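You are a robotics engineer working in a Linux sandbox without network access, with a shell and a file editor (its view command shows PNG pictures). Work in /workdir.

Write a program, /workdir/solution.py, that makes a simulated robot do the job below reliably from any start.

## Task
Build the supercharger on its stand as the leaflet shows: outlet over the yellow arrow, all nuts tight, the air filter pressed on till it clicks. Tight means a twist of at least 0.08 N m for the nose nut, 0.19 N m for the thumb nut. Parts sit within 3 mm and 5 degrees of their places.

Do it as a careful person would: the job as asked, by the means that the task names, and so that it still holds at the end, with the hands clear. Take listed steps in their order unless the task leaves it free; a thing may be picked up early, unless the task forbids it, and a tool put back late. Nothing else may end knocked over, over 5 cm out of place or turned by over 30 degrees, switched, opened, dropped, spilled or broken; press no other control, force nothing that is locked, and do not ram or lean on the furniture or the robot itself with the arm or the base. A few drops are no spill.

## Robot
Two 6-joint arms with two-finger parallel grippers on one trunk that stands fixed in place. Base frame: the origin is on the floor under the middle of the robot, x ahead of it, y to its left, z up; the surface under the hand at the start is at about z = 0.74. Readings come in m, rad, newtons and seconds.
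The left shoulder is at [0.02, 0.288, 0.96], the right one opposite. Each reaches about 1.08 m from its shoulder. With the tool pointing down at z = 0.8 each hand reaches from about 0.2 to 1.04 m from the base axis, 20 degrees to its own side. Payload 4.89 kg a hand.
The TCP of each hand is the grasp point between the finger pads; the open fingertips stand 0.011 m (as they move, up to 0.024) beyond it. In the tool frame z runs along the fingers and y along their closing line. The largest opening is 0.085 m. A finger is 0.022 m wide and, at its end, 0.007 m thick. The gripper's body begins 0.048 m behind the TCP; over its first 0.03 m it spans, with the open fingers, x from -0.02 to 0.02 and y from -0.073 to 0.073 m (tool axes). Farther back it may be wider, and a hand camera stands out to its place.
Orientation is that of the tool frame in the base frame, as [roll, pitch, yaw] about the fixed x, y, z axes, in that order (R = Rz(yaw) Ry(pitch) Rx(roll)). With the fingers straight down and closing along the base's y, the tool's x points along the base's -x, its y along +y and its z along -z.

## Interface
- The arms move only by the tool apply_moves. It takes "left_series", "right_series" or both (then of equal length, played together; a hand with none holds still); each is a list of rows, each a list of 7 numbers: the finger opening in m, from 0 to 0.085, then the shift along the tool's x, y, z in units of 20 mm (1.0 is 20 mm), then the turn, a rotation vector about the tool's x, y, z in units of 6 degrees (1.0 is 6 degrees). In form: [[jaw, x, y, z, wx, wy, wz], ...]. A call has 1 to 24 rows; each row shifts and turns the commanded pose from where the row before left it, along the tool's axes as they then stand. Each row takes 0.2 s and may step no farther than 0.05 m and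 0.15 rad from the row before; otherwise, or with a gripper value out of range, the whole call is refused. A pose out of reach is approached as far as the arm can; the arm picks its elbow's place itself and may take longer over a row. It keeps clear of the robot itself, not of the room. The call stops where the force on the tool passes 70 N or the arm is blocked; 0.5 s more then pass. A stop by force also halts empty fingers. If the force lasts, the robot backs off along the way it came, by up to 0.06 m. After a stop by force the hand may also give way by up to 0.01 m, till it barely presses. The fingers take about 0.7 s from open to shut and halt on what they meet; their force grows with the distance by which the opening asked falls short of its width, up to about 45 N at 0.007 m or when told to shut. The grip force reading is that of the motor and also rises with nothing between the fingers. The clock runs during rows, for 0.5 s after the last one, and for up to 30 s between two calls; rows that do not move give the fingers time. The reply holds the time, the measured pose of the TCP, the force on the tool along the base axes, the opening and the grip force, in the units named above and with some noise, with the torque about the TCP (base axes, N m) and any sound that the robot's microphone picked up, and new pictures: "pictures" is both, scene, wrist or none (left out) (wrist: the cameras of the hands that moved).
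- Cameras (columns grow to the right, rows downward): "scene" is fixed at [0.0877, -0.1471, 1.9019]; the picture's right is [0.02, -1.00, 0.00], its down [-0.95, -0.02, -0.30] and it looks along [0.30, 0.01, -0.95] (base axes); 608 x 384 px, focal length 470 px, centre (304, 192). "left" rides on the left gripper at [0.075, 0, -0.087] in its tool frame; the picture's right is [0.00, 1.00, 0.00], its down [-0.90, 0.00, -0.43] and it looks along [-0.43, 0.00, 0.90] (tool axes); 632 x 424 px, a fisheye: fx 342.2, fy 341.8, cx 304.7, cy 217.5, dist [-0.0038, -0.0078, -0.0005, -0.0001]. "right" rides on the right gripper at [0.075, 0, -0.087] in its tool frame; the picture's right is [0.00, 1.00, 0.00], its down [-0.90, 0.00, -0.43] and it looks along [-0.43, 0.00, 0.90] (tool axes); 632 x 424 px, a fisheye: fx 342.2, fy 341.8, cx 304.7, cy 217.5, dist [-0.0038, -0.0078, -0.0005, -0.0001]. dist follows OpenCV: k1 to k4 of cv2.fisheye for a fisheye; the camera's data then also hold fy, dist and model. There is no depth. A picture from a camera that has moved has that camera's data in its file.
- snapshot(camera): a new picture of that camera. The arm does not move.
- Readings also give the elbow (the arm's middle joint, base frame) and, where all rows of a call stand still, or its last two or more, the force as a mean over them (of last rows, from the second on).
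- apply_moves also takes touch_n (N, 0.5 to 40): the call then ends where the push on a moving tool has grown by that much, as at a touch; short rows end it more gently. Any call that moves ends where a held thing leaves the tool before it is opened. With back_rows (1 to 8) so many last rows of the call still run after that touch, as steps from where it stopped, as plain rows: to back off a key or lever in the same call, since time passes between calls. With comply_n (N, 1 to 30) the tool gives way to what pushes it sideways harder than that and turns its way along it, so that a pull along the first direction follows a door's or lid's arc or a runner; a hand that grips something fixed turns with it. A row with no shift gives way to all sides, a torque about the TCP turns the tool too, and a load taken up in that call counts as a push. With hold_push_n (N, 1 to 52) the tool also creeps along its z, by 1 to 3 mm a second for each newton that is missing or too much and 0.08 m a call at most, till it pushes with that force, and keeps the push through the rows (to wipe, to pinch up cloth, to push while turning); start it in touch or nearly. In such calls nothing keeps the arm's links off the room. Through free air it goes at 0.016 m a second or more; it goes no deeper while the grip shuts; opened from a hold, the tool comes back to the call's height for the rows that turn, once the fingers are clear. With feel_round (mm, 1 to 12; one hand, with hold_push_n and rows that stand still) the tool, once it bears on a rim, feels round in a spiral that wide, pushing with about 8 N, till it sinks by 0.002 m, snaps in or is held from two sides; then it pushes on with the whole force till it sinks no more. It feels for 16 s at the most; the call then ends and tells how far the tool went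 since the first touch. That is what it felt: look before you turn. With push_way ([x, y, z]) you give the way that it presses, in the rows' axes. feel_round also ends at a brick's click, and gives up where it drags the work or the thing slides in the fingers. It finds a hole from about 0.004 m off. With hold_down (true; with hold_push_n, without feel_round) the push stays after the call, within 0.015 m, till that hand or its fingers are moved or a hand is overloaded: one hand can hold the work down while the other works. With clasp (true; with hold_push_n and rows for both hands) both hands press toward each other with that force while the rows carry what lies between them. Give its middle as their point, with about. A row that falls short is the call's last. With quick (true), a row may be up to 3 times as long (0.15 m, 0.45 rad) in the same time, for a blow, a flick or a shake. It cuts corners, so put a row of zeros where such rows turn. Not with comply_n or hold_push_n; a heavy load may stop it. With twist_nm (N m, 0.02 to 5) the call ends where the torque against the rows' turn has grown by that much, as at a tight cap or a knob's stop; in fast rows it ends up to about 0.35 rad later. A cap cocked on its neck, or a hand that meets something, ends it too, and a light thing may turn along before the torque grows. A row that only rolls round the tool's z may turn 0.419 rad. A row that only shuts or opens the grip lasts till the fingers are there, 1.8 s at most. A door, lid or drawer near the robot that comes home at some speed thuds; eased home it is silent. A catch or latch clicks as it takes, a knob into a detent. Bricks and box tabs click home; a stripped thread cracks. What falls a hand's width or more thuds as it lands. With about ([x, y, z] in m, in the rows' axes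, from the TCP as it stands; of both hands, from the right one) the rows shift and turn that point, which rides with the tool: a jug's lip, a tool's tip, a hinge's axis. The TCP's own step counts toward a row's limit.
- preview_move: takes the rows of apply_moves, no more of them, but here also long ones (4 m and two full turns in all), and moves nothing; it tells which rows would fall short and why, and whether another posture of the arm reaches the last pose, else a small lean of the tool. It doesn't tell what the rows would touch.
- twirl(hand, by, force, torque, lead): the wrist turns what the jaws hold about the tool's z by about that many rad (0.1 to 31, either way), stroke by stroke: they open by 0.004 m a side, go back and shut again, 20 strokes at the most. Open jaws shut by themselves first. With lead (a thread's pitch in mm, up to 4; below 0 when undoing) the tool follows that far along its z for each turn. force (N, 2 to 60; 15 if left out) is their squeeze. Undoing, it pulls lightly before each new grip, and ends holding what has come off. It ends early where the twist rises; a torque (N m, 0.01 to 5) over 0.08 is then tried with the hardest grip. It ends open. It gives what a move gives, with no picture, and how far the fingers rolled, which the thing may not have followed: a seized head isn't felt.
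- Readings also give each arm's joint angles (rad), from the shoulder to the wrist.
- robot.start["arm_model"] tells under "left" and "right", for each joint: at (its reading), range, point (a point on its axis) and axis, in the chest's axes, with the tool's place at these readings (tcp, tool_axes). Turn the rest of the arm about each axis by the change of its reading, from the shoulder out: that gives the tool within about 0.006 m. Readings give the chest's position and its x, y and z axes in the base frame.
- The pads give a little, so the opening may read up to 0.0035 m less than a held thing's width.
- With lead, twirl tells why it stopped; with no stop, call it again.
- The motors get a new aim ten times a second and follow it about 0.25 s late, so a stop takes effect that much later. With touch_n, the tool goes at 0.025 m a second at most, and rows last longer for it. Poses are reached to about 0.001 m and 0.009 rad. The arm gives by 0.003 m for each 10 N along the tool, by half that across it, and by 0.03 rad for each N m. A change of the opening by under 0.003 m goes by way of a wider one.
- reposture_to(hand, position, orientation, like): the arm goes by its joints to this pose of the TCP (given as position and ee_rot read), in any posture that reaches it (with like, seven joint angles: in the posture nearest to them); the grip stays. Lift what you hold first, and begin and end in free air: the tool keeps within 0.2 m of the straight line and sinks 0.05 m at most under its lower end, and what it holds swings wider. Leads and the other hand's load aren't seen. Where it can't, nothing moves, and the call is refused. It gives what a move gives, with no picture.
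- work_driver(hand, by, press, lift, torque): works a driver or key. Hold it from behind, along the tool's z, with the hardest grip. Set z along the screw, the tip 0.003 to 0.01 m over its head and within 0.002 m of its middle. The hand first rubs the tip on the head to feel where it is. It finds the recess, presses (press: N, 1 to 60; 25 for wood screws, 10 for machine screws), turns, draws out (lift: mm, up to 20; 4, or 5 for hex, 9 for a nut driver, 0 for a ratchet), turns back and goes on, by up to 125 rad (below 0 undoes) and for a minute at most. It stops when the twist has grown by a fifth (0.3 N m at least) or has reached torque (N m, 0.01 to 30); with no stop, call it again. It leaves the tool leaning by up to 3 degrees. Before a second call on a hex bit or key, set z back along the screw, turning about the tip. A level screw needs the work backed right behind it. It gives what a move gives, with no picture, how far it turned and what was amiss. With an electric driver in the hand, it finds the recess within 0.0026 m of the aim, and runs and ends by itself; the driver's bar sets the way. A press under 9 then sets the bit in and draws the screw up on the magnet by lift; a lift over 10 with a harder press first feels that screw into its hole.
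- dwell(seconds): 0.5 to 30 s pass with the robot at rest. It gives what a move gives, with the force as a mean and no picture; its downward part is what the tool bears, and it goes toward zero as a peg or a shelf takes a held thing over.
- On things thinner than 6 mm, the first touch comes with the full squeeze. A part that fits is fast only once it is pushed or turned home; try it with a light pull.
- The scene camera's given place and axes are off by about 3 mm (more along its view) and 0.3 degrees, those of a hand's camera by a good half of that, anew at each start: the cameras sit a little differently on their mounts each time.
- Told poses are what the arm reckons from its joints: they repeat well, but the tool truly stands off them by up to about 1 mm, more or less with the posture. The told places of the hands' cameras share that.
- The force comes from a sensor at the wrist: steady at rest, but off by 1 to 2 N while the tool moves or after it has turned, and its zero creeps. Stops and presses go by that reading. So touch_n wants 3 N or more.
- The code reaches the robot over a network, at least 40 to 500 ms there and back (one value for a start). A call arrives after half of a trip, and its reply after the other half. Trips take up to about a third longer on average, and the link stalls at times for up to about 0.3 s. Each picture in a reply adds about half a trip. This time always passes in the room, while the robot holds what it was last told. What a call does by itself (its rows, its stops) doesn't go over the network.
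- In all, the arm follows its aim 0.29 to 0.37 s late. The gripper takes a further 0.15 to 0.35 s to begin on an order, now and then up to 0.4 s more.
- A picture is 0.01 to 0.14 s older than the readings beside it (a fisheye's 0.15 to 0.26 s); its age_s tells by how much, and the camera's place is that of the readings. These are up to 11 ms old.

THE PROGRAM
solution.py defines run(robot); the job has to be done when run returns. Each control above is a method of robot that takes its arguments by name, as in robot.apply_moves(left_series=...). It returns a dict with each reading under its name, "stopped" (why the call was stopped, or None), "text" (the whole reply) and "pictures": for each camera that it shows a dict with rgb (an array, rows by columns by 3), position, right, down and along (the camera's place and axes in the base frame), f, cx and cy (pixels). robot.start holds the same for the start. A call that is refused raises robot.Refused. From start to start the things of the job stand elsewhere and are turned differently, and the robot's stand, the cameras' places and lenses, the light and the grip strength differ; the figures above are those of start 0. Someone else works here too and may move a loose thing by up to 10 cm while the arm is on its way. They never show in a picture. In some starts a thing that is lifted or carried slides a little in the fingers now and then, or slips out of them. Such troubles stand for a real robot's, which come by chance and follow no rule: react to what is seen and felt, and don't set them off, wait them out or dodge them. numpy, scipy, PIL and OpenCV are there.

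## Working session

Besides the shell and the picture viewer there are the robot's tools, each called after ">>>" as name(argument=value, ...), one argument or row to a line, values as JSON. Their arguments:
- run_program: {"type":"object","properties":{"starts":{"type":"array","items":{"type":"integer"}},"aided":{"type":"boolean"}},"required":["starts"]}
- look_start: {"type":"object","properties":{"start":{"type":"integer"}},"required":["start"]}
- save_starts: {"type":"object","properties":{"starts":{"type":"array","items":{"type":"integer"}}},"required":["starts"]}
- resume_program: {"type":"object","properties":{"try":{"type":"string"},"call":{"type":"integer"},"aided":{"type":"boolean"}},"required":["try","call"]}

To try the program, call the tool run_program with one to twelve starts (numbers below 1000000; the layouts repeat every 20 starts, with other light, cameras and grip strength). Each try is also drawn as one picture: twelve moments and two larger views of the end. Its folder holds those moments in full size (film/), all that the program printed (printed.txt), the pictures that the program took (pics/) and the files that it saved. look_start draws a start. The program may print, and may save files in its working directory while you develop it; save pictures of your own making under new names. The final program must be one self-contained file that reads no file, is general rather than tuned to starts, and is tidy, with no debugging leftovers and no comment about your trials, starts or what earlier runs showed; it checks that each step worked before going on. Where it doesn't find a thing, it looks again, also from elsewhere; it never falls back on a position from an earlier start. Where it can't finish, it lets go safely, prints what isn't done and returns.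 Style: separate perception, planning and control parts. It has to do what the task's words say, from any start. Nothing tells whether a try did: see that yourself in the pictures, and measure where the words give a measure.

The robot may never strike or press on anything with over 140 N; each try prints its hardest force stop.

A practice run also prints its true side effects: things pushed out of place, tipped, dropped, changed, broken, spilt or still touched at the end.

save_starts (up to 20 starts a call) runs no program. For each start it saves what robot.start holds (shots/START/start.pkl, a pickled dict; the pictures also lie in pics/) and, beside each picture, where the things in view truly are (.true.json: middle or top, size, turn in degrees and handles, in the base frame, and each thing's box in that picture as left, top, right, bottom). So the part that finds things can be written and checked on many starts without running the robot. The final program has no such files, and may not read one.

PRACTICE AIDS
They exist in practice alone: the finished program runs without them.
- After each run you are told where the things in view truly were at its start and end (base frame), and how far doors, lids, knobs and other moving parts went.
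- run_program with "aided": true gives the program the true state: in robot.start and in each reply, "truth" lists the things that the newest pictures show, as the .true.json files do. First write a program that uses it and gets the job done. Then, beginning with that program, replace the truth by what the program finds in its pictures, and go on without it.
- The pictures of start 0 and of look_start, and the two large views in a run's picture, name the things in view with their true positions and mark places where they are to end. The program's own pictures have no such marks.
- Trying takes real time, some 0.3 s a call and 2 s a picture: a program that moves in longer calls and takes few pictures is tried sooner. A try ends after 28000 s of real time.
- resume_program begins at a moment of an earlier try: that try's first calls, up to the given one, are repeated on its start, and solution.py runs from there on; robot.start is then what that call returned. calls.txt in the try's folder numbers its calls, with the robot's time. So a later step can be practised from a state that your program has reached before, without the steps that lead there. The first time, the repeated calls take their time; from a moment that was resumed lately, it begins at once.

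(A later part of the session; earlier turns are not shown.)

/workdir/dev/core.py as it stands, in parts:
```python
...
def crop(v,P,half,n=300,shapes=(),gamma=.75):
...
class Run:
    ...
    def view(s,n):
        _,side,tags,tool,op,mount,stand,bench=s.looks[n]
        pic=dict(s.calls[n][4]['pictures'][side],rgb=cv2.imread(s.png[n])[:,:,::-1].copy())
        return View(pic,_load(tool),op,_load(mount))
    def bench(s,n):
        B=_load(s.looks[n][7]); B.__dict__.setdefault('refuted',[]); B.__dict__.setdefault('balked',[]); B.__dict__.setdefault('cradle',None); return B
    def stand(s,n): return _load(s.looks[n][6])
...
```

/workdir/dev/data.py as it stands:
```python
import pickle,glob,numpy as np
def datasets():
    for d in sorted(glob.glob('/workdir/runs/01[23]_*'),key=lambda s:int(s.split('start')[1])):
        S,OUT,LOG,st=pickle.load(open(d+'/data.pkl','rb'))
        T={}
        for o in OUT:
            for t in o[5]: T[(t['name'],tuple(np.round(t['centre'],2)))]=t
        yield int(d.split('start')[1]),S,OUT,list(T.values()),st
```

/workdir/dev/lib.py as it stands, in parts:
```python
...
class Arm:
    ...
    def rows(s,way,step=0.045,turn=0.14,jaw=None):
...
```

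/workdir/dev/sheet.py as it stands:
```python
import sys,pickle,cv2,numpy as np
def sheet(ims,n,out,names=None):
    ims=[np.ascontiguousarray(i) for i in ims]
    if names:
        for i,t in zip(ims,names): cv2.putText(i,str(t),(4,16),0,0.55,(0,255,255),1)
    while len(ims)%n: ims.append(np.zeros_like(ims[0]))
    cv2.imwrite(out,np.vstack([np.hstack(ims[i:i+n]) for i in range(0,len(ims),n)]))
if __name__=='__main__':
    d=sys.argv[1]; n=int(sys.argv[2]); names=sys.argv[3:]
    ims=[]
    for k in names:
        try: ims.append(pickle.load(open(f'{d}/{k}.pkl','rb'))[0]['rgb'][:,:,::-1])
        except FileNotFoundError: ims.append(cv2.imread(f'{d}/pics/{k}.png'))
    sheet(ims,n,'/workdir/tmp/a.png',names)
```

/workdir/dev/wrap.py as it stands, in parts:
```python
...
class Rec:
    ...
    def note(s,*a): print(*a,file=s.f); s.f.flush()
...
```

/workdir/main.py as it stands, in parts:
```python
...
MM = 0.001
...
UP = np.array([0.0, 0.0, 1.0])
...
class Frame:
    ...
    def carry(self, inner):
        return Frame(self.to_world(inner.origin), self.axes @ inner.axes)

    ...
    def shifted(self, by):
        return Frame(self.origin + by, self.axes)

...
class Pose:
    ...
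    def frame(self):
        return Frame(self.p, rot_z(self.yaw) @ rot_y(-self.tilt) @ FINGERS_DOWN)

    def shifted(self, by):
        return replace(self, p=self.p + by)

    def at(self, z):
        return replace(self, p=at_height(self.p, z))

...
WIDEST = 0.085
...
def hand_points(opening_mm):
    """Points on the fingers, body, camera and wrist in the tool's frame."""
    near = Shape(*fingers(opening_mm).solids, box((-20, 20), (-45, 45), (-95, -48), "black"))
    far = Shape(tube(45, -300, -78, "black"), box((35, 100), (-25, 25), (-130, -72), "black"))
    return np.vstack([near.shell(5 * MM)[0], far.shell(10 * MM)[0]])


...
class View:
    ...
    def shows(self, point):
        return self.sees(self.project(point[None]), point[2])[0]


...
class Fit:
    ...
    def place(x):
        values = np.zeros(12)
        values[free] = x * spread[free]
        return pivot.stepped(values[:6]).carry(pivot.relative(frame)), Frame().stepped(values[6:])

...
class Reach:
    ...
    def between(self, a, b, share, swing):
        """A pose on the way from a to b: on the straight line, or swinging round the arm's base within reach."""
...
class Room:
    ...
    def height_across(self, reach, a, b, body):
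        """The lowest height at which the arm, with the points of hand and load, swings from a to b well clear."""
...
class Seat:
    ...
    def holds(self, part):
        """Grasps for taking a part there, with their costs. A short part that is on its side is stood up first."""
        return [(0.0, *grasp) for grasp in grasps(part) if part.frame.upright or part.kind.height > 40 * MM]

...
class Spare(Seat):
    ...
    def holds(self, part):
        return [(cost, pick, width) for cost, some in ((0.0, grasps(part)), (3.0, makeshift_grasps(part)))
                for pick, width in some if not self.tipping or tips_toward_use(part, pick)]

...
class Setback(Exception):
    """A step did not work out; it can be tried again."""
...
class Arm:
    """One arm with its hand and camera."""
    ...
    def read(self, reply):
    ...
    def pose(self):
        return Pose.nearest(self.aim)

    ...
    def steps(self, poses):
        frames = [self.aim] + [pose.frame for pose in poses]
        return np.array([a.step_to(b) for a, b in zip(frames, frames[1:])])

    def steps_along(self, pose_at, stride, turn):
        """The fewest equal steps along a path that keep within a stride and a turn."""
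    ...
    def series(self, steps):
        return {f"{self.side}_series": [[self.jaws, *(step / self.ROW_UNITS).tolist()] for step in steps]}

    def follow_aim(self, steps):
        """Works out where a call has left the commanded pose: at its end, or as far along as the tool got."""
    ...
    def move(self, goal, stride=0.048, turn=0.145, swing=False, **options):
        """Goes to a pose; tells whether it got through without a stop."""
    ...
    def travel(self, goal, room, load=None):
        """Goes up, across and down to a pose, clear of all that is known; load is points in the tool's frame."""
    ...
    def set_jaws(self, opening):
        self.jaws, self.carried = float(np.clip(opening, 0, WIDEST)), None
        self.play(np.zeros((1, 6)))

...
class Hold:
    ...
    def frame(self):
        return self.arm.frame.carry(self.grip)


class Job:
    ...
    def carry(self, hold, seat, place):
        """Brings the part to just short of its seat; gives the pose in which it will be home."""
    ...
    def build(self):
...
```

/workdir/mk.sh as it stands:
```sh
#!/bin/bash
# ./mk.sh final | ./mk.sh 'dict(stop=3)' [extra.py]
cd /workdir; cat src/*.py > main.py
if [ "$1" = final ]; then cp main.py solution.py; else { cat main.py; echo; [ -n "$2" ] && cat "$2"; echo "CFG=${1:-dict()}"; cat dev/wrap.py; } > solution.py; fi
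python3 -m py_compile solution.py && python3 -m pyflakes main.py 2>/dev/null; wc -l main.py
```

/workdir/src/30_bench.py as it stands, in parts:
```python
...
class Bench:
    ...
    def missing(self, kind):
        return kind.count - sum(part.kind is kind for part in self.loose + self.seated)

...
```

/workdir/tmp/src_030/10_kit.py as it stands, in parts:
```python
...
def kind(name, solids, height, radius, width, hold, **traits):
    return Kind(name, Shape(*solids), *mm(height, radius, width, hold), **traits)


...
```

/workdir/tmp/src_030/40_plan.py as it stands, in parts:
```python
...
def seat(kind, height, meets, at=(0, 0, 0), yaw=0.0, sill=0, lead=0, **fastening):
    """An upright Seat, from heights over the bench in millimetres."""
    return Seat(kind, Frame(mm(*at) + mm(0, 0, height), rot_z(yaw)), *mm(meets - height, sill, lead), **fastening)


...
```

```bash
cd /workdir; cat > dev/drops2.py <<'EOF'

def drops(job,rec):
    rng=np.random.default_rng(int(abs(rec.start['right_position'][0])*1e7+abs(rec.start['left_position'][1])*1e6)%99991+CFG.get('seed',0))
    state=dict(drop=False,hold=None); carry=Job.carry; travel=Arm.travel; seen=set()
    def carry2(self,hold,seat,place):
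        key=len(job.steps); state.update(hold=hold,drop=key not in seen and not isinstance(seat,Spare) and rng.random()<CFG['p'].get(hold.part.kind.name,CFG['p']['*'])); seen.add(key)
        try: return carry(self,hold,seat,place)
        finally: state['drop']=False
    def travel2(arm,goal,room,load=None):
        if load is None or not state['drop']: return travel(arm,goal,room,load)
        state['drop']=False; hold=state['hold']
        z=room.height_across(arm.reach,arm.pose,goal,np.vstack([hand_points(round(arm.jaws/MM)),load]))
        if z>arm.pose.p[2]+3*MM: arm.move(arm.pose.at(z),swing=True)
        start=arm.pose; steps=arm.steps_along(lambda s:arm.reach.between(start,goal.at(z),s,True),.048,.145)[:24]
        i=int(rng.uniform(0,1)*len(steps)); steps=steps[:i+2]; S=arm.series(steps); rows=S[arm.side+'_series']
        for r in rows[i:]: r[0]=min(hold.width+5*MM,WIDEST)
        arm.read(rec.apply_moves(**S,pictures='none')); arm.follow_aim(steps); j=arm.jaws; arm.set_jaws(hold.width+5*MM); arm.set_jaws(j)
        rec.note('## DROP',hold.part.kind.name,'row %d at'%i,(hold.frame.origin-job.bench.stand.origin)*1e3,'call',rec.n)
        if arm.holds(hold.width): rec.note('## still held'); arm.carried=hold.width; return travel(arm,goal,room,load)
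        raise Setback('it slipped in the fingers')
    Job.carry=carry2; Arm.travel=travel2
    Job.screw=lambda self,hold,seat,home:1.0
    confirm=Job.confirm
    Job.confirm=lambda self,seat,place,fitted:confirm(self,seat,place.shifted(seat.lead*UP*fitted),fitted)
    lf=Job.look_for
    def look_for(self,kind):
        lf(self,kind); rec.note('## looked',kind.name,'missing',self.bench.missing(kind),[('%s z%.0f m%.2f'%((p.middle-self.bench.stand.origin)*1e3,p.frame.axes[2,2],p.merit)) for p in self.bench.loose if p.kind is kind],'call',rec.n)
        pickle.dump((rec.log,rec.looks),open('log.pkl','wb'))
    Job.look_for=look_for; Job.TRIES=6
    job.build()
EOF
./mk.sh 'dict(before=drops,p={"*":.3,"rotor":.2,"spacer":.2,"thumb nut":.25,"back plate":.4,"volute":.4,"compressor wheel":.4,"outlet coupler":.5,"air filter":.6,"nose nut":.4})' dev/drops2.py; rm -rf tmp/src_033; cp -r src tmp/src_033
```

```text
2101 main.py
```

>>> run_program(
  starts=[40,41,43,44,45,48,50,52,54,57],
  aided=true,
)

```text
start 40: the program ran to its end; ended at 1109 s after 717 calls; force stops 0; side effects: none; picture: runs/033_start40/film.png
truly, at the start (base frame, m): rotor middle [0.625, 0.065, 0.822], turned -90.0 degrees; stator middle [0.559, 0.045, 0.765], turned -83.0 degrees; cooling jacket middle [0.378, 0.038, 0.769], turned -128.0 degrees; long spacer middle [0.345, 0.116, 0.767], turned -9.0 degrees; long spacer middle [0.644, -0.063, 0.767], turned 67.0 degrees; long spacer middle [0.713, 0.185, 0.767], turned 77.0 degrees; long spacer middle [0.652, -0.169, 0.767], turned -32.0 degrees; back plate middle [0.506, 0.22, 0.749], turned -40.0 degrees; sealed bearing middle [0.318, 0.185, 0.746], turned -165.0 degrees; seal ring middle [0.477, -0.266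, 0.748], turned 110.0 degrees; shaft collar middle [0.407, -0.04, 0.745], turned 133.0 degrees; compressor wheel middle [0.351, -0.184, 0.753], turned 76.0 degrees; volute middle [0.617, -0.467, 0.775], turned 86.0 degrees; outlet coupler middle [0.39, -0.26, 0.763], turned 90.0 degrees; nose nut middle [0.362, -0.349, 0.75], turned 134.0 degrees; thumb nut middle [0.421, -0.346, 0.748], turned -38.0 degrees
truly, at the end (base frame, m): long spacer middle [0.54, -0.029, 0.793], turned -8.0 degrees; long spacer middle [0.54, -0.171, 0.793], turned 169.0 degrees; long spacer middle [0.611, -0.1, 0.793], turned 63.0 degrees; long spacer middle [0.469, -0.1, 0.793], turned -64.0 degrees; back plate middle [0.54, -0.1, 0.83], turned 0.0 degrees; compressor wheel middle [0.54, -0.1, 0.862], turned 69.0 degrees; volute middle [0.54, -0.115, 0.864], turned -90.0 degrees; outlet coupler middle [0.493, -0.197, 0.847], turned 178.0 degrees; nose nut middle [0.54, -0.1, 0.891], turned 164.0 degrees; thumb nut middle [0.54, -0.029, 0.879], turned 61.0 degrees; thumb nut middle [0.54, -0.171, 0.879], turned 67.0 degrees; thumb nut middle [0.611, -0.1, 0.879], turned 90.0 degrees; thumb nut middle [0.469, -0.1, 0.879], turned 92.0 degrees; air filter middle [0.54, -0.099, 0.915], turned -123.0 degrees
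230 spacer: it fell off
295 back plate: it is no longer where it was
425 compressor wheel: it slipped in the fingers
692 air filter: it fell off
715 All the steps of the leaflet were carried out.

start 41: the program ran to its end; ended at 937 s after 651 calls; force stops 0; side effects: sc collar on the floor; picture: runs/033_start41/film.png
truly, at the start (base frame, m): rotor middle [0.775, 0.115, 0.822], turned -90.0 degrees; stator middle [0.675, 0.079, 0.765], turned 13.0 degrees; cooling jacket middle [0.484, 0.243, 0.769], turned -103.0 degrees; long spacer middle [0.84, 0.302, 0.767], turned -176.0 degrees; long spacer middle [0.514, 0.337, 0.767], turned -57.0 degrees; long spacer middle [0.556, -0.122, 0.767], turned 26.0 degrees; long spacer middle [0.748, -0.082, 0.777], turned -62.0 degrees; back plate middle [0.66, 0.268, 0.749], turned -58.0 degrees; sealed bearing middle [0.872, 0.229, 0.746], turned -23.0 degrees; seal ring middle [0.481, 0.129, 0.748], turned -70.0 degrees; shaft collar middle [0.54, -0.04, 0.745], turned 140.0 degrees; compressor wheel middle [0.486, 0.04, 0.753], turned -96.0 degrees; volute middle [0.698, -0.378, 0.775], turned -92.0 degrees; outlet coupler middle [0.54, -0.21, 0.763], turned 90.0 degrees; nose nut middle [0.553, 0.03, 0.75], turned 19.0 degrees; thumb nut middle [0.502, -0.354, 0.748], turned -2.0 degrees
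truly, at the end (base frame, m): rotor middle [0.69, -0.05, 0.814], turned -90.0 degrees; cooling jacket middle [0.69, -0.05, 0.792], turned -50.0 degrees; long spacer middle [0.69, 0.021, 0.793], turned 171.0 degrees; long spacer middle [0.619, -0.05, 0.793], turned 37.0 degrees; long spacer middle [0.69, -0.121, 0.793], turned 31.0 degrees; back plate middle [0.69, -0.05, 0.83], turned -90.0 degrees; sealed bearing middle [0.69, -0.05, 0.833], turned -51.0 degrees; seal ring middle [0.69, -0.049, 0.837], turned -101.0 degrees; compressor wheel middle [0.486, 0.04, 0.753], turned -96.0 degrees; volute middle [0.698, -0.378, 0.775], turned -92.0 degrees; outlet coupler middle [0.54, -0.21, 0.763], turned 90.0 degrees; nose nut middle [0.553, 0.03, 0.75], turned 19.0 degrees; thumb nut middle [0.502, -0.354, 0.748], turned -2.0 degrees; thumb nut middle [0.471, -0.124, 0.748], turned 121.0 degrees; thumb nut middle [0.55, -0.352, 0.748], turned -87.0 degrees; thumb nut middle [0.667, -0.217, 0.748], turned 167.0 degrees
97 stator: it is no longer where it was
131 stator: it slipped in the fingers
230 cooling jacket: it slipped in the fingers
371 spacer: it slipped in the fingers
532 shaft collar: it slipped in the fingers
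555 shaft collar: it is not to be seen
578 shaft collar: it is not to be seen
601 shaft collar: it is not to be seen
624 shaft collar: it is not to be seen
647 shaft collar: it is not to be seen
649 Stopped: the shaft collar could not be fitted. Not done: shaft collar, compressor wheel, nose nut, volute, thumb nut, thumb nut, thumb nut, thumb nut, outlet coupler, air filter.

start 43: the program ran to its end; ended at 1222 s after 933 calls; force stops 0; side effects: none; picture: runs/033_start43/film.png
truly, at the start (base frame, m): rotor middle [0.625, 0.065, 0.822], turned -90.0 degrees; stator middle [0.693, 0.221, 0.765], turned 107.0 degrees; cooling jacket middle [0.665, -0.147, 0.769], turned -5.0 degrees; long spacer middle [0.676, -0.005, 0.767], turned 110.0 degrees; long spacer middle [0.773, 0.228, 0.767], turned -98.0 degrees; long spacer middle [0.571, -0.06, 0.777], turned 27.0 degrees; long spacer middle [0.492, -0.117, 0.777], turned 177.0 degrees; back plate middle [0.473, 0.204, 0.749], turned -37.0 degrees; sealed bearing middle [0.321, -0.004, 0.746], turned -168.0 degrees; seal ring middle [0.414, 0.04, 0.748], turned -103.0 degrees; shaft collar middle [0.327, 0.281, 0.745], turned 31.0 degrees; compressor wheel middle [0.403, -0.177, 0.753], turned -11.0 degrees; volute middle [0.573, -0.461, 0.775], turned -26.0 degrees; outlet coupler middle [0.39, -0.26, 0.763], turned 90.0 degrees; nose nut middle [0.509, -0.231, 0.75], turned -158.0 degrees; thumb nut middle [0.39, -0.347, 0.748], turned 25.0 degrees
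truly, at the end (base frame, m): long spacer middle [0.54, -0.171, 0.793], turned 102.0 degrees; long spacer middle [0.469, -0.1, 0.793], turned -160.0 degrees; long spacer middle [0.611, -0.1, 0.793], turned 41.0 degrees; long spacer middle [0.54, -0.029, 0.793], turned -133.0 degrees; back plate middle [0.54, -0.1, 0.83], turned -90.0 degrees; compressor wheel middle [0.54, -0.1, 0.862], turned -11.0 degrees; volute middle [0.54, -0.115, 0.864], turned -90.0 degrees; outlet coupler middle [0.494, -0.198, 0.848], turned -180.0 degrees; nose nut middle [0.54, -0.1, 0.891], turned 126.0 degrees; thumb nut middle [0.54, -0.171, 0.879], turned 121.0 degrees; thumb nut middle [0.54, -0.029, 0.879], turned 88.0 degrees; thumb nut middle [0.469, -0.1, 0.879], turned -152.0 degrees; thumb nut middle [0.611, -0.1, 0.879], turned 164.0 degrees; air filter middle [0.54, -0.1, 0.915], turned -60.0 degrees
373 seal ring: it fell off
522 thumb nut: it slipped in the fingers
626 thumb nut: it fell off
816 outlet coupler: it slipped in the fingers
875 air filter: it slipped in the fingers
931 All the steps of the leaflet were carried out.

start 44: the program ran to its end; ended at 621 s after 425 calls; force stops 0; side effects: none; picture: runs/033_start44/film.png
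truly, at the start (base frame, m): rotor middle [0.675, 0.115, 0.822], turned -90.0 degrees; stator middle [0.525, 0.074, 0.765], turned -42.0 degrees; cooling jacket middle [0.407, 0.134, 0.769], turned -169.0 degrees; long spacer middle [0.792, 0.157, 0.767], turned -52.0 degrees; long spacer middle [0.786, 0.234, 0.767], turned -179.0 degrees; long spacer middle [0.776, 0.311, 0.767], turned -141.0 degrees; long spacer middle [0.651, 0.323, 0.767], turned 109.0 degrees; back plate middle [0.501, 0.284, 0.749], turned -106.0 degrees; sealed bearing middle [0.358, 0.274, 0.746], turned 114.0 degrees; seal ring middle [0.371, 0.028, 0.748], turned -92.0 degrees; shaft collar middle [0.843, 0.174, 0.745], turned 76.0 degrees; compressor wheel middle [0.405, -0.085, 0.753], turned -34.0 degrees; volute middle [0.632, -0.389, 0.775], turned -155.0 degrees; outlet coupler middle [0.44, -0.21, 0.763], turned 90.0 degrees; nose nut middle [0.48, -0.312, 0.75], turned 126.0 degrees; thumb nut middle [0.428, -0.305, 0.748], turned -116.0 degrees
truly, at the end (base frame, m): rotor middle [0.59, -0.05, 0.814], turned -90.0 degrees; stator middle [0.59, -0.05, 0.785], turned -51.0 degrees; cooling jacket middle [0.589, -0.05, 0.792], turned 162.0 degrees; long spacer middle [0.519, -0.05, 0.793], turned -60.0 degrees; long spacer middle [0.59, 0.021, 0.793], turned 152.0 degrees; long spacer middle [0.661, -0.05, 0.794], turned -146.0 degrees; long spacer middle [0.59, -0.121, 0.793], turned -10.0 degrees; back plate middle [0.631, -0.006, 0.814], turned 159.0 degrees; sealed bearing middle [0.358, 0.274, 0.746], turned 114.0 degrees; seal ring middle [0.371, 0.028, 0.748], turned -92.0 degrees; shaft collar middle [0.843, 0.174, 0.745], turned 76.0 degrees; compressor wheel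 middle [0.405, -0.085, 0.753], turned -34.0 degrees; volute middle [0.632, -0.389, 0.775], turned -155.0 degrees; outlet coupler middle [0.44, -0.21, 0.763], turned 90.0 degrees; nose nut middle [0.48, -0.312, 0.75], turned 126.0 degrees; thumb nut middle [0.428, -0.305, 0.748], turned -116.0 degrees
155 spacer: it fell off
306 back plate: it fell off
329 back plate: it is not to be seen
352 back plate: it is not to be seen
375 back plate: it is not to be seen
398 back plate: it is not to be seen
421 back plate: it is not to be seen
423 Stopped: the back plate could not be fitted. Not done: back plate, bearing, seal ring, shaft collar, compressor wheel, nose nut, volute, thumb nut, thumb nut, thumb nut, thumb nut, outlet coupler, air filter.

start 45: the program ran to its end; ended at 377 s after 250 calls; force stops 0; side effects: none; picture: runs/033_start45/film.png
truly, at the start (base frame, m): rotor middle [0.675, 0.215, 0.822], turned -90.0 degrees; stator middle [0.527, 0.191, 0.765], turned -77.0 degrees; cooling jacket middle [0.421, 0.203, 0.769], turned 122.0 degrees; long spacer middle [0.582, 0.281, 0.767], turned 105.0 degrees; long spacer middle [0.739, 0.106, 0.767], turned 35.0 degrees; long spacer middle [0.597, 0.245, 0.767], turned 107.0 degrees; long spacer middle [0.63, 0.0, 0.777], turned 51.0 degrees; back plate middle [0.558, 0.435, 0.749], turned -107.0 degrees; sealed bearing middle [0.512, 0.272, 0.746], turned -105.0 degrees; seal ring middle [0.406, 0.011, 0.748], turned -14.0 degrees; shaft collar middle [0.379, 0.279, 0.745], turned -99.0 degrees; compressor wheel middle [0.376, -0.079, 0.753], turned 93.0 degrees; volute middle [0.596, -0.309, 0.775], turned 44.0 degrees; outlet coupler middle [0.44, -0.11, 0.763], turned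 90.0 degrees; nose nut middle [0.739, -0.077, 0.75], turned -133.0 degrees; thumb nut middle [0.608, -0.086, 0.748], turned 180.0 degrees
truly, at the end (base frame, m): rotor middle [0.59, 0.05, 0.814], turned -93.0 degrees; stator middle [0.59, 0.05, 0.785], turned -107.0 degrees; cooling jacket middle [-0.04, 0.214, 0.074], turned 105.0 degrees; long spacer middle [0.582, 0.281, 0.767], turned 105.0 degrees; long spacer middle [0.739, 0.106, 0.767], turned 35.0 degrees; long spacer middle [0.597, 0.245, 0.767], turned 107.0 degrees; long spacer middle [0.72, -0.181, 0.767], turned 170.0 degrees; back plate middle [0.558, 0.435, 0.749], turned -107.0 degrees; sealed bearing middle [0.512, 0.272, 0.746], turned -105.0 degrees; seal ring middle [0.406, 0.011, 0.748], turned -14.0 degrees; shaft collar middle [0.379, 0.279, 0.745], turned -99.0 degrees; compressor wheel middle [0.376, -0.079, 0.753], turned 93.0 degrees; volute middle [0.596, -0.309, 0.775], turned 44.0 degrees; outlet coupler middle [0.44, -0.11, 0.763], turned 90.0 degrees; nose nut middle [0.739, -0.077, 0.75], turned -133.0 degrees; thumb nut middle [0.608, -0.086, 0.748], turned 180.0 degrees
131 cooling jacket: it slipped in the fingers
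154 cooling jacket: it is not to be seen
177 cooling jacket: it is not to be seen
200 cooling jacket: it is not to be seen
223 cooling jacket: it is not to be seen
246 cooling jacket: it is not to be seen
248 Stopped: the cooling jacket could not be fitted. Not done: cooling jacket, spacer, spacer, spacer, spacer, back plate, bearing, seal ring, shaft collar, compressor wheel, nose nut, volute, thumb nut, thumb nut, thumb nut, thumb nut, outlet coupler, air filter.

start 48: the program ran to its end; ended at 1025 s after 668 calls; force stops 0; side effects: none; picture: runs/033_start48/film.png
truly, at the start (base frame, m): rotor middle [0.625, 0.165, 0.822], turned -90.0 degrees; stator middle [0.542, 0.127, 0.765], turned 3.0 degrees; cooling jacket middle [0.701, 0.281, 0.769], turned 29.0 degrees; long spacer middle [0.541, 0.178, 0.767], turned -165.0 degrees; long spacer middle [0.479, 0.039, 0.777], turned -126.0 degrees; long spacer middle [0.336, 0.353, 0.767], turned 17.0 degrees; long spacer middle [0.455, 0.118, 0.767], turned 144.0 degrees; back plate middle [0.458, 0.332, 0.749], turned 173.0 degrees; sealed bearing middle [0.331, 0.261, 0.746], turned 11.0 degrees; seal ring middle [0.378, 0.186, 0.748], turned 127.0 degrees; shaft collar middle [0.384, 0.076, 0.745], turned -56.0 degrees; compressor wheel middle [0.37, -0.039, 0.753], turned -108.0 degrees; volute middle [0.55, -0.319, 0.775], turned -89.0 degrees; outlet coupler middle [0.39, -0.16, 0.763], turned 90.0 degrees; nose nut middle [0.467, -0.14, 0.75], turned -71.0 degrees; thumb nut middle [0.361, -0.287, 0.748], turned -89.0 degrees
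truly, at the end (base frame, m): cooling jacket middle [0.54, 0.0, 0.792], turned -16.0 degrees; long spacer middle [0.54, 0.071, 0.793], turned 168.0 degrees; long spacer middle [0.54, -0.071, 0.793], turned -54.0 degrees; long spacer middle [0.611, 0.0, 0.793], turned -25.0 degrees; long spacer middle [0.469, 0.0, 0.793], turned 137.0 degrees; back plate middle [0.54, 0.0, 0.83], turned 180.0 degrees; seal ring middle [0.54, 0.0, 0.837], turned -175.0 degrees; compressor wheel middle [0.54, 0.0, 0.862], turned -108.0 degrees; volute middle [0.592, -0.163, 0.808], turned -102.0 degrees; outlet coupler middle [0.39, -0.16, 0.763], turned 90.0 degrees; nose nut middle [0.54, 0.0, 0.891], turned -13.0 degrees; thumb nut middle [0.361, -0.287, 0.748], turned -89.0 degrees; thumb nut middle [0.343, -0.216, 0.748], turned -54.0 degrees; thumb nut middle [0.522, -0.158, 0.748], turned 62.0 degrees; thumb nut middle [0.42, -0.398, 0.748], turned 7.0 degrees; air filter middle [0.63, -0.147, 0.767], turned -85.0 degrees
202 spacer: it slipped in the fingers
284 back plate: it slipped in the fingers
450 nose nut: it stuck on its way in
456 nose nut: it is no longer where it was
530 volute: it slipped in the fingers
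564 volute: it is no longer where it was
587 volute: it is not to be seen
615 volute: it is not to be seen
638 volute: it is not to be seen
664 volute: it is not to be seen
666 Stopped: the volute could not be fitted. Not done: volute, thumb nut, thumb nut, thumb nut, thumb nut, outlet coupler, air filter.

start 50: the program ran to its end; ended at 882 s after 600 calls; force stops 0; side effects: none; picture: runs/033_start50/film.png
truly, at the start (base frame, m): rotor middle [0.725, 0.215, 0.822], turned -90.0 degrees; stator middle [0.644, 0.173, 0.765], turned 140.0 degrees; cooling jacket middle [0.554, 0.239, 0.769], turned -113.0 degrees; long spacer middle [0.493, 0.06, 0.767], turned 179.0 degrees; long spacer middle [0.784, 0.019, 0.767], turned -23.0 degrees; long spacer middle [0.661, 0.001, 0.777], turned -155.0 degrees; long spacer middle [0.697, 0.009, 0.777], turned -178.0 degrees; back plate middle [0.611, 0.482, 0.749], turned -85.0 degrees; sealed bearing middle [0.642, 0.274, 0.746], turned 147.0 degrees; seal ring middle [0.474, 0.123, 0.748], turned 150.0 degrees; shaft collar middle [0.568, 0.307, 0.745], turned -100.0 degrees; compressor wheel middle [0.452, -0.021, 0.753], turned -73.0 degrees; volute middle [0.677, -0.275, 0.775], turned -58.0 degrees; outlet coupler middle [0.49, -0.11, 0.763], turned 90.0 degrees; nose nut middle [0.441, 0.044, 0.75], turned 60.0 degrees; thumb nut middle [0.571, -0.097, 0.748], turned 20.0 degrees
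truly, at the end (base frame, m): rotor middle [0.64, 0.05, 0.814], turned -92.0 degrees; cooling jacket middle [0.64, 0.05, 0.792], turned -162.0 degrees; long spacer middle [0.569, 0.05, 0.793], turned 174.0 degrees; long spacer middle [0.64, -0.021, 0.793], turned 48.0 degrees; long spacer middle [0.64, 0.121, 0.793], turned -144.0 degrees; long spacer middle [0.711, 0.05, 0.793], turned 96.0 degrees; back plate middle [0.641, 0.05, 0.83], turned 180.0 degrees; sealed bearing middle [0.648, 0.092, 0.835], turned -123.0 degrees; seal ring middle [0.474, 0.123, 0.748], turned 150.0 degrees; shaft collar middle [0.568, 0.307, 0.745], turned -100.0 degrees; compressor wheel middle [0.452, -0.021, 0.753], turned -73.0 degrees; volute middle [0.677, -0.275, 0.775], turned -58.0 degrees; outlet coupler middle [0.49, -0.11, 0.763], turned 90.0 degrees; nose nut middle [0.441, 0.044, 0.75], turned 60.0 degrees; thumb nut middle [0.571, -0.097, 0.748], turned 20.0 degrees; thumb nut middle [0.437, -0.276, 0.748], turned 141.0 degrees
213 spacer: it fell off
314 spacer: it slipped in the fingers
378 spacer: it fell off
481 bearing: it fell off
504 bearing: it is not to be seen
527 bearing: it is not to be seen
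550 bearing: it is not to be seen
573 bearing: it is not to be seen
596 bearing: it is not to be seen
598 Stopped: the bearing could not be fitted. Not done: bearing, seal ring, shaft collar, compressor wheel, nose nut, volute, thumb nut, thumb nut, thumb nut, thumb nut, outlet coupler, air filter.

start 52: the program ran to its end; ended at 432 s after 276 calls; force stops 0; side effects: none; picture: runs/033_start52/film.png
truly, at the start (base frame, m): rotor middle [0.725, 0.215, 0.822], turned -90.0 degrees; stator middle [0.716, 0.471, 0.765], turned 77.0 degrees; cooling jacket middle [0.561, 0.191, 0.769], turned -90.0 degrees; long spacer middle [0.871, 0.292, 0.767], turned -60.0 degrees; long spacer middle [0.701, 0.125, 0.777], turned 171.0 degrees; long spacer middle [0.502, 0.257, 0.767], turned -73.0 degrees; long spacer middle [0.585, 0.263, 0.767], turned -101.0 degrees; back plate middle [0.534, 0.438, 0.749], turned -22.0 degrees; sealed bearing middle [0.451, 0.25, 0.746], turned -2.0 degrees; seal ring middle [0.769, 0.086, 0.748], turned -90.0 degrees; shaft collar middle [0.491, 0.108, 0.745], turned -119.0 degrees; compressor wheel middle [0.434, -0.219, 0.753], turned 56.0 degrees; volute middle [0.653, -0.283, 0.775], turned -97.0 degrees; outlet coupler middle [0.49, -0.11, 0.763], turned 90.0 degrees; nose nut middle [0.642, 0.206, 0.75], turned 153.0 degrees; thumb nut middle [0.525, -0.303, 0.748], turned 26.0 degrees
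truly, at the end (base frame, m): rotor middle [0.64, 0.05, 0.814], turned -91.0 degrees; stator middle [0.64, 0.05, 0.785], turned 16.0 degrees; cooling jacket middle [0.197, -0.052, 0.074], turned -6.0 degrees; long spacer middle [0.871, 0.292, 0.767], turned -60.0 degrees; long spacer middle [0.629, 0.34, 0.767], turned -130.0 degrees; long spacer middle [0.451, 0.359, 0.746], turned -90.0 degrees; long spacer middle [0.585, 0.263, 0.767], turned -101.0 degrees; back plate middle [0.534, 0.438, 0.749], turned -22.0 degrees; sealed bearing middle [0.451, 0.25, 0.746], turned -2.0 degrees; seal ring middle [0.769, 0.086, 0.748], turned -90.0 degrees; shaft collar middle [0.491, 0.108, 0.745], turned -119.0 degrees; compressor wheel middle [0.434, -0.219, 0.753], turned 56.0 degrees; volute middle [0.653, -0.283, 0.775], turned -97.0 degrees; outlet coupler middle [0.49, -0.11, 0.763], turned 90.0 degrees; nose nut middle [0.642, 0.206, 0.75], turned 153.0 degrees; thumb nut middle [0.525, -0.303, 0.748], turned 26.0 degrees
157 cooling jacket: it fell off
180 cooling jacket: it is not to be seen
203 cooling jacket: it is not to be seen
226 cooling jacket: it is not to be seen
249 cooling jacket: it is not to be seen
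272 cooling jacket: it is not to be seen
274 Stopped: the cooling jacket could not be fitted. Not done: cooling jacket, spacer, spacer, spacer, spacer, back plate, bearing, seal ring, shaft collar, compressor wheel, nose nut, volute, thumb nut, thumb nut, thumb nut, thumb nut, outlet coupler, air filter.

start 54: the program ran to its end; ended at 608 s after 415 calls; force stops 0; side effects: none; picture: runs/033_start54/film.png
truly, at the start (base frame, m): rotor middle [0.675, 0.215, 0.822], turned -90.0 degrees; stator middle [0.537, 0.179, 0.765], turned -37.0 degrees; cooling jacket middle [0.836, 0.346, 0.769], turned -69.0 degrees; long spacer middle [0.799, 0.204, 0.767], turned 166.0 degrees; long spacer middle [0.665, 0.519, 0.767], turned 41.0 degrees; long spacer middle [0.378, 0.321, 0.767], turned 49.0 degrees; long spacer middle [0.625, -0.034, 0.777], turned -14.0 degrees; back plate middle [0.518, 0.342, 0.749], turned -18.0 degrees; sealed bearing middle [0.376, 0.264, 0.746], turned -77.0 degrees; seal ring middle [0.428, 0.069, 0.748], turned -85.0 degrees; shaft collar middle [0.435, -0.018, 0.745], turned 155.0 degrees; compressor wheel middle [0.518, -0.093, 0.753], turned -91.0 degrees; volute middle [0.6, -0.295, 0.775], turned 77.0 degrees; outlet coupler middle [0.44, -0.11, 0.763], turned 90.0 degrees; nose nut middle [0.398, -0.193, 0.75], turned -171.0 degrees; thumb nut middle [0.582, -0.132, 0.748], turned 12.0 degrees
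truly, at the end (base frame, m): rotor middle [0.59, 0.05, 0.814], turned -90.0 degrees; stator middle [0.59, 0.05, 0.785], turned -67.0 degrees; cooling jacket middle [0.59, 0.05, 0.792], turned -114.0 degrees; long spacer middle [0.59, -0.021, 0.793], turned -137.0 degrees; long spacer middle [0.59, 0.121, 0.794], turned -9.0 degrees; long spacer middle [0.661, 0.05, 0.793], turned 36.0 degrees; long spacer middle [0.519, 0.05, 0.793], turned 15.0 degrees; back plate middle [0.591, 0.124, 0.808], turned -50.0 degrees; sealed bearing middle [0.376, 0.264, 0.746], turned -77.0 degrees; seal ring middle [0.428, 0.069, 0.748], turned -85.0 degrees; shaft collar middle [0.435, -0.018, 0.745], turned 155.0 degrees; compressor wheel middle [0.518, -0.093, 0.753], turned -91.0 degrees; volute middle [0.6, -0.295, 0.775], turned 77.0 degrees; outlet coupler middle [0.44, -0.11, 0.763], turned 90.0 degrees; nose nut middle [0.398, -0.193, 0.75], turned -171.0 degrees; thumb nut middle [0.582, -0.132, 0.748], turned 12.0 degrees
296 back plate: it fell off
319 back plate: it is not to be seen
342 back plate: it is not to be seen
365 back plate: it is not to be seen
388 back plate: it is not to be seen
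411 back plate: it is not to be seen
413 Stopped: the back plate could not be fitted. Not done: back plate, bearing, seal ring, shaft collar, compressor wheel, nose nut, volute, thumb nut, thumb nut, thumb nut, thumb nut, outlet coupler, air filter.

start 57: the program ran to its end; ended at 952 s after 660 calls; force stops 0; side effects: none; picture: runs/033_start57/film.png
truly, at the start (base frame, m): rotor middle [0.775, 0.215, 0.822], turned -90.0 degrees; stator middle [0.875, 0.344, 0.765], turned 103.0 degrees; cooling jacket middle [0.591, 0.22, 0.769], turned -112.0 degrees; long spacer middle [0.641, -0.014, 0.777], turned -66.0 degrees; long spacer middle [0.524, 0.196, 0.767], turned 56.0 degrees; long spacer middle [0.746, 0.014, 0.777], turned 28.0 degrees; long spacer middle [0.67, 0.123, 0.777], turned -59.0 degrees; back plate middle [0.642, 0.414, 0.749], turned -12.0 degrees; sealed bearing middle [0.483, 0.304, 0.746], turned -169.0 degrees; seal ring middle [0.53, 0.117, 0.748], turned -91.0 degrees; shaft collar middle [0.48, 0.188, 0.745], turned 113.0 degrees; compressor wheel middle [0.527, 0.026, 0.753], turned -12.0 degrees; volute middle [0.726, -0.263, 0.775], turned -15.0 degrees; outlet coupler middle [0.54, -0.11, 0.763], turned 90.0 degrees; nose nut middle [0.819, 0.103, 0.75], turned -129.0 degrees; thumb nut middle [0.696, -0.108, 0.748], turned -123.0 degrees
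truly, at the end (base frame, m): rotor middle [0.69, 0.05, 0.814], turned -94.0 degrees; cooling jacket middle [0.69, 0.05, 0.792], turned -69.0 degrees; long spacer middle [0.619, 0.05, 0.794], turned 3.0 degrees; long spacer middle [0.69, 0.121, 0.793], turned 34.0 degrees; long spacer middle [0.69, -0.021, 0.794], turned -20.0 degrees; long spacer middle [0.761, 0.05, 0.793], turned -32.0 degrees; back plate middle [0.69, 0.05, 0.83], turned -90.0 degrees; sealed bearing middle [0.69, 0.05, 0.833], turned 166.0 degrees; seal ring middle [0.69, 0.051, 0.837], turned -121.0 degrees; shaft collar middle [0.69, 0.05, 0.844], turned 120.0 degrees; compressor wheel middle [0.563, -0.06, 0.753], turned -172.0 degrees; volute middle [0.726, -0.263, 0.775], turned -15.0 degrees; outlet coupler middle [0.539, -0.111, 0.763], turned -2.0 degrees; nose nut middle [0.819, 0.103, 0.75], turned -129.0 degrees; thumb nut middle [0.696, -0.108, 0.748], turned -123.0 degrees; thumb nut middle [0.487, -0.243, 0.748], turned -73.0 degrees
195 stator: it fell off
536 compressor wheel: it fell off
559 compressor wheel: it is not to be seen
582 compressor wheel: it is not to be seen
610 compressor wheel: it is not to be seen
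633 compressor wheel: it is not to be seen
656 compressor wheel: it is not to be seen
658 Stopped: the compressor wheel could not be fitted. Not done: compressor wheel, nose nut, volute, thumb nut, thumb nut, thumb nut, thumb nut, outlet coupler, air filter.
```

```bash
cd /workdir; for s in 40 41 43 44 45 48 50 52 54 57; do echo "$s: $(grep '## DROP' runs/033_start$s/trace.txt | sed -E 's/## DROP //; s/ at / /; s/call /@/; s/\.[0-9]?//g; s/ +/ /g' | tr '\n' ';')"; done; cat > tmp/k1.py <<'EOF'
exec(open('dev/core.py').read())
for s,names in ((44,['back plate']),(54,['back plate']),(48,['volute','air filter']),(50,['sealed bearing']),(57,['compressor wheel','outlet coupler'])):
    R=Run('033_start%d'%s)
    for nm in names:
        t=[t for l in R.log for t in l[4].get('truth') or [] if t['name']==nm][-1]; print(s,nm,t['centre'],'tilt',t['tilt'],'yaw',t['yaw'],t['foot_top_z'])
EOF
python3 tmp/k1.py
```

```text
40: spacer row 3 [ 17 -53 163] @209;air filter row 1 [ 15 -41 178] @656;
41: stator row 0 [ 16 120 166] @131;spacer row 1 [-80 79 163] @371;shaft collar row 0 [-76 1 166 ] @532;
43: seal ring row 1 [-31 35 165] @355;thumb nut row 1 [ -55 -174 163] @522;thumb nut row 0 [-71 -0 163] @607;outlet coupler row 8 [-128 -158 108] @816;air filter row 0 [ 48 -72 179] @875;
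44: spacer row 8 [ 70 0 164] @135;back plate row 7 [ -0 -0 165] @277;
45: cooling jacket row 1 [-65 63 165] @131;
48: back plate row 5 [ -3 135 166] @284;nose nut row 2 [ -0 1 165] @445;volute row 3 [ 20 -90 174] @530;
50: spacer row 4 [ 94 35 163] @195;spacer row 0 [ 96 -48 163] @314;bearing row 4 [ 0 -0 166] @452;
52: cooling jacket row 2 [ -0 -0 165] @128;
54: back plate row 6 [ 0 37 165] @267;
57: stator row 6 [ -0 0 166] @161;compressor wheel row 3 [ 0 -0 166 ] @507;
44 back plate [0.631, -0.006, 0.814] tilt 50 yaw 159.0 [0.731, 0.898]
54 back plate [0.591, 0.124, 0.808] tilt 26 yaw -50.0 [0.749, 0.867]
48 volute [0.592, -0.163, 0.808] tilt 32 yaw -102.0 [0.722, 0.893]Traceback (most recent call last):
  File "/workdir/tmp/k1.py", line 5, in <module>
    t=[t for l in R.log for t in l[4].get('truth') or [] if t['name']==nm][-1]; print(s,nm,t['centre'],'tilt',t['tilt'],'yaw',t['yaw'],t['foot_top_z'])
      ~~~~~~~~~~~~~~~~~~~~~~~~~~~~~~~~~~~~~~~~~~~~~~~~~~~~~~~~~~~~~~~~~~~~^^^^
IndexError: list index out of range
```

```bash
cd /workdir; ./mk.sh final; rm -f tmp/a.png; grep '## looked' runs/033_start57/trace.txt | tail -5 | cut -c1-200; cat > tmp/k2.py <<'EOF'
exec(open('dev/core.py').read())
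ims=[]
for s,P in ((57,[.563,-.06,.755]),(50,[.648,.092,.835]),(48,[.592,-.163,.80]),(44,[.631,-.006,.814]),(54,[.591,.124,.808])):
    R=Run('033_start%d'%s); P=np.array(P); ns=sorted(R.looks)[-14:]; V=[R.view(n) for n in ns]
    V=sorted([v for v in V if v.shows(P)],key=lambda v:np.linalg.norm(v.eye-P))
    ims.append(np.vstack([crop(v,P,.07 if s in(57,50) else .12,260) for v in (V[0],V[len(V)//2])]))
    if s==57: print([ (t['centre'],t['tilt'],t['foot_top_z']) for l in R.log for t in l[4].get('truth') or [] if t['name'] in('compressor wheel',)][-1])
cv2.imwrite('tmp/a.png',np.hstack(ims))
EOF
python3 tmp/k2.py
```

```text
2101 main.py
## looked compressor wheel missing 1 [] call 559
## looked compressor wheel missing 1 [] call 582
## looked compressor wheel missing 1 [] call 610
## looked compressor wheel missing 1 [] call 633
## looked compressor wheel missing 1 [] call 656
([0.563, -0.06, 0.753], 180, [0.74, 0.766])
```

View /workdir/tmp/a.png

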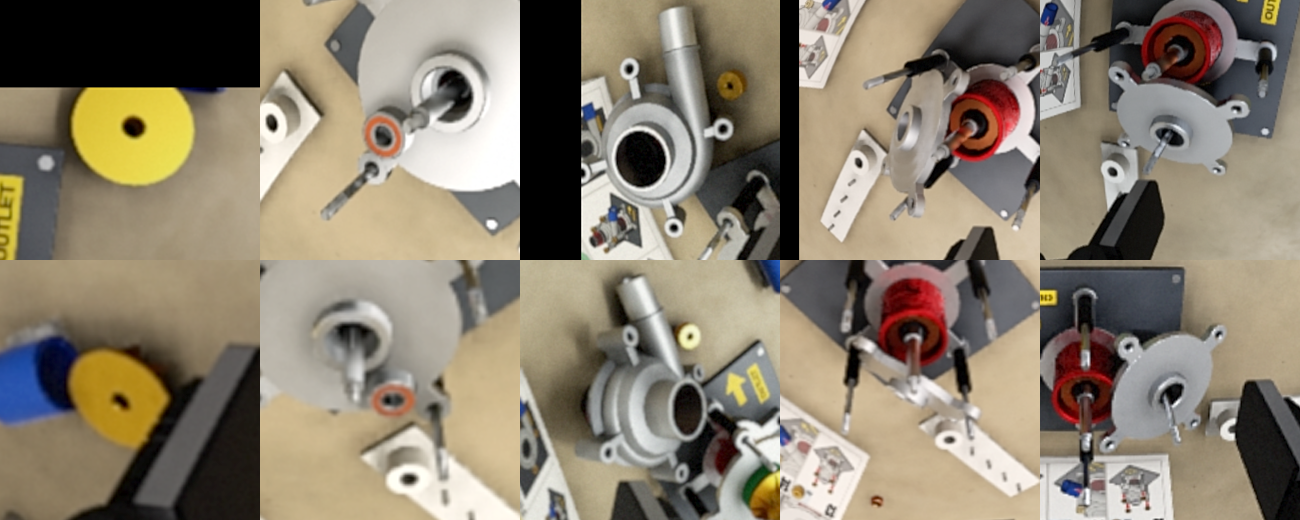

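```bash
cd /workdir; cmp main.py solution.py && grep -c "CFG\|pickle" solution.py; rm -rf tmp/src_034; cp -r src tmp/src_034; cp solution.py tmp/solution_034.py
```

```text
0
```

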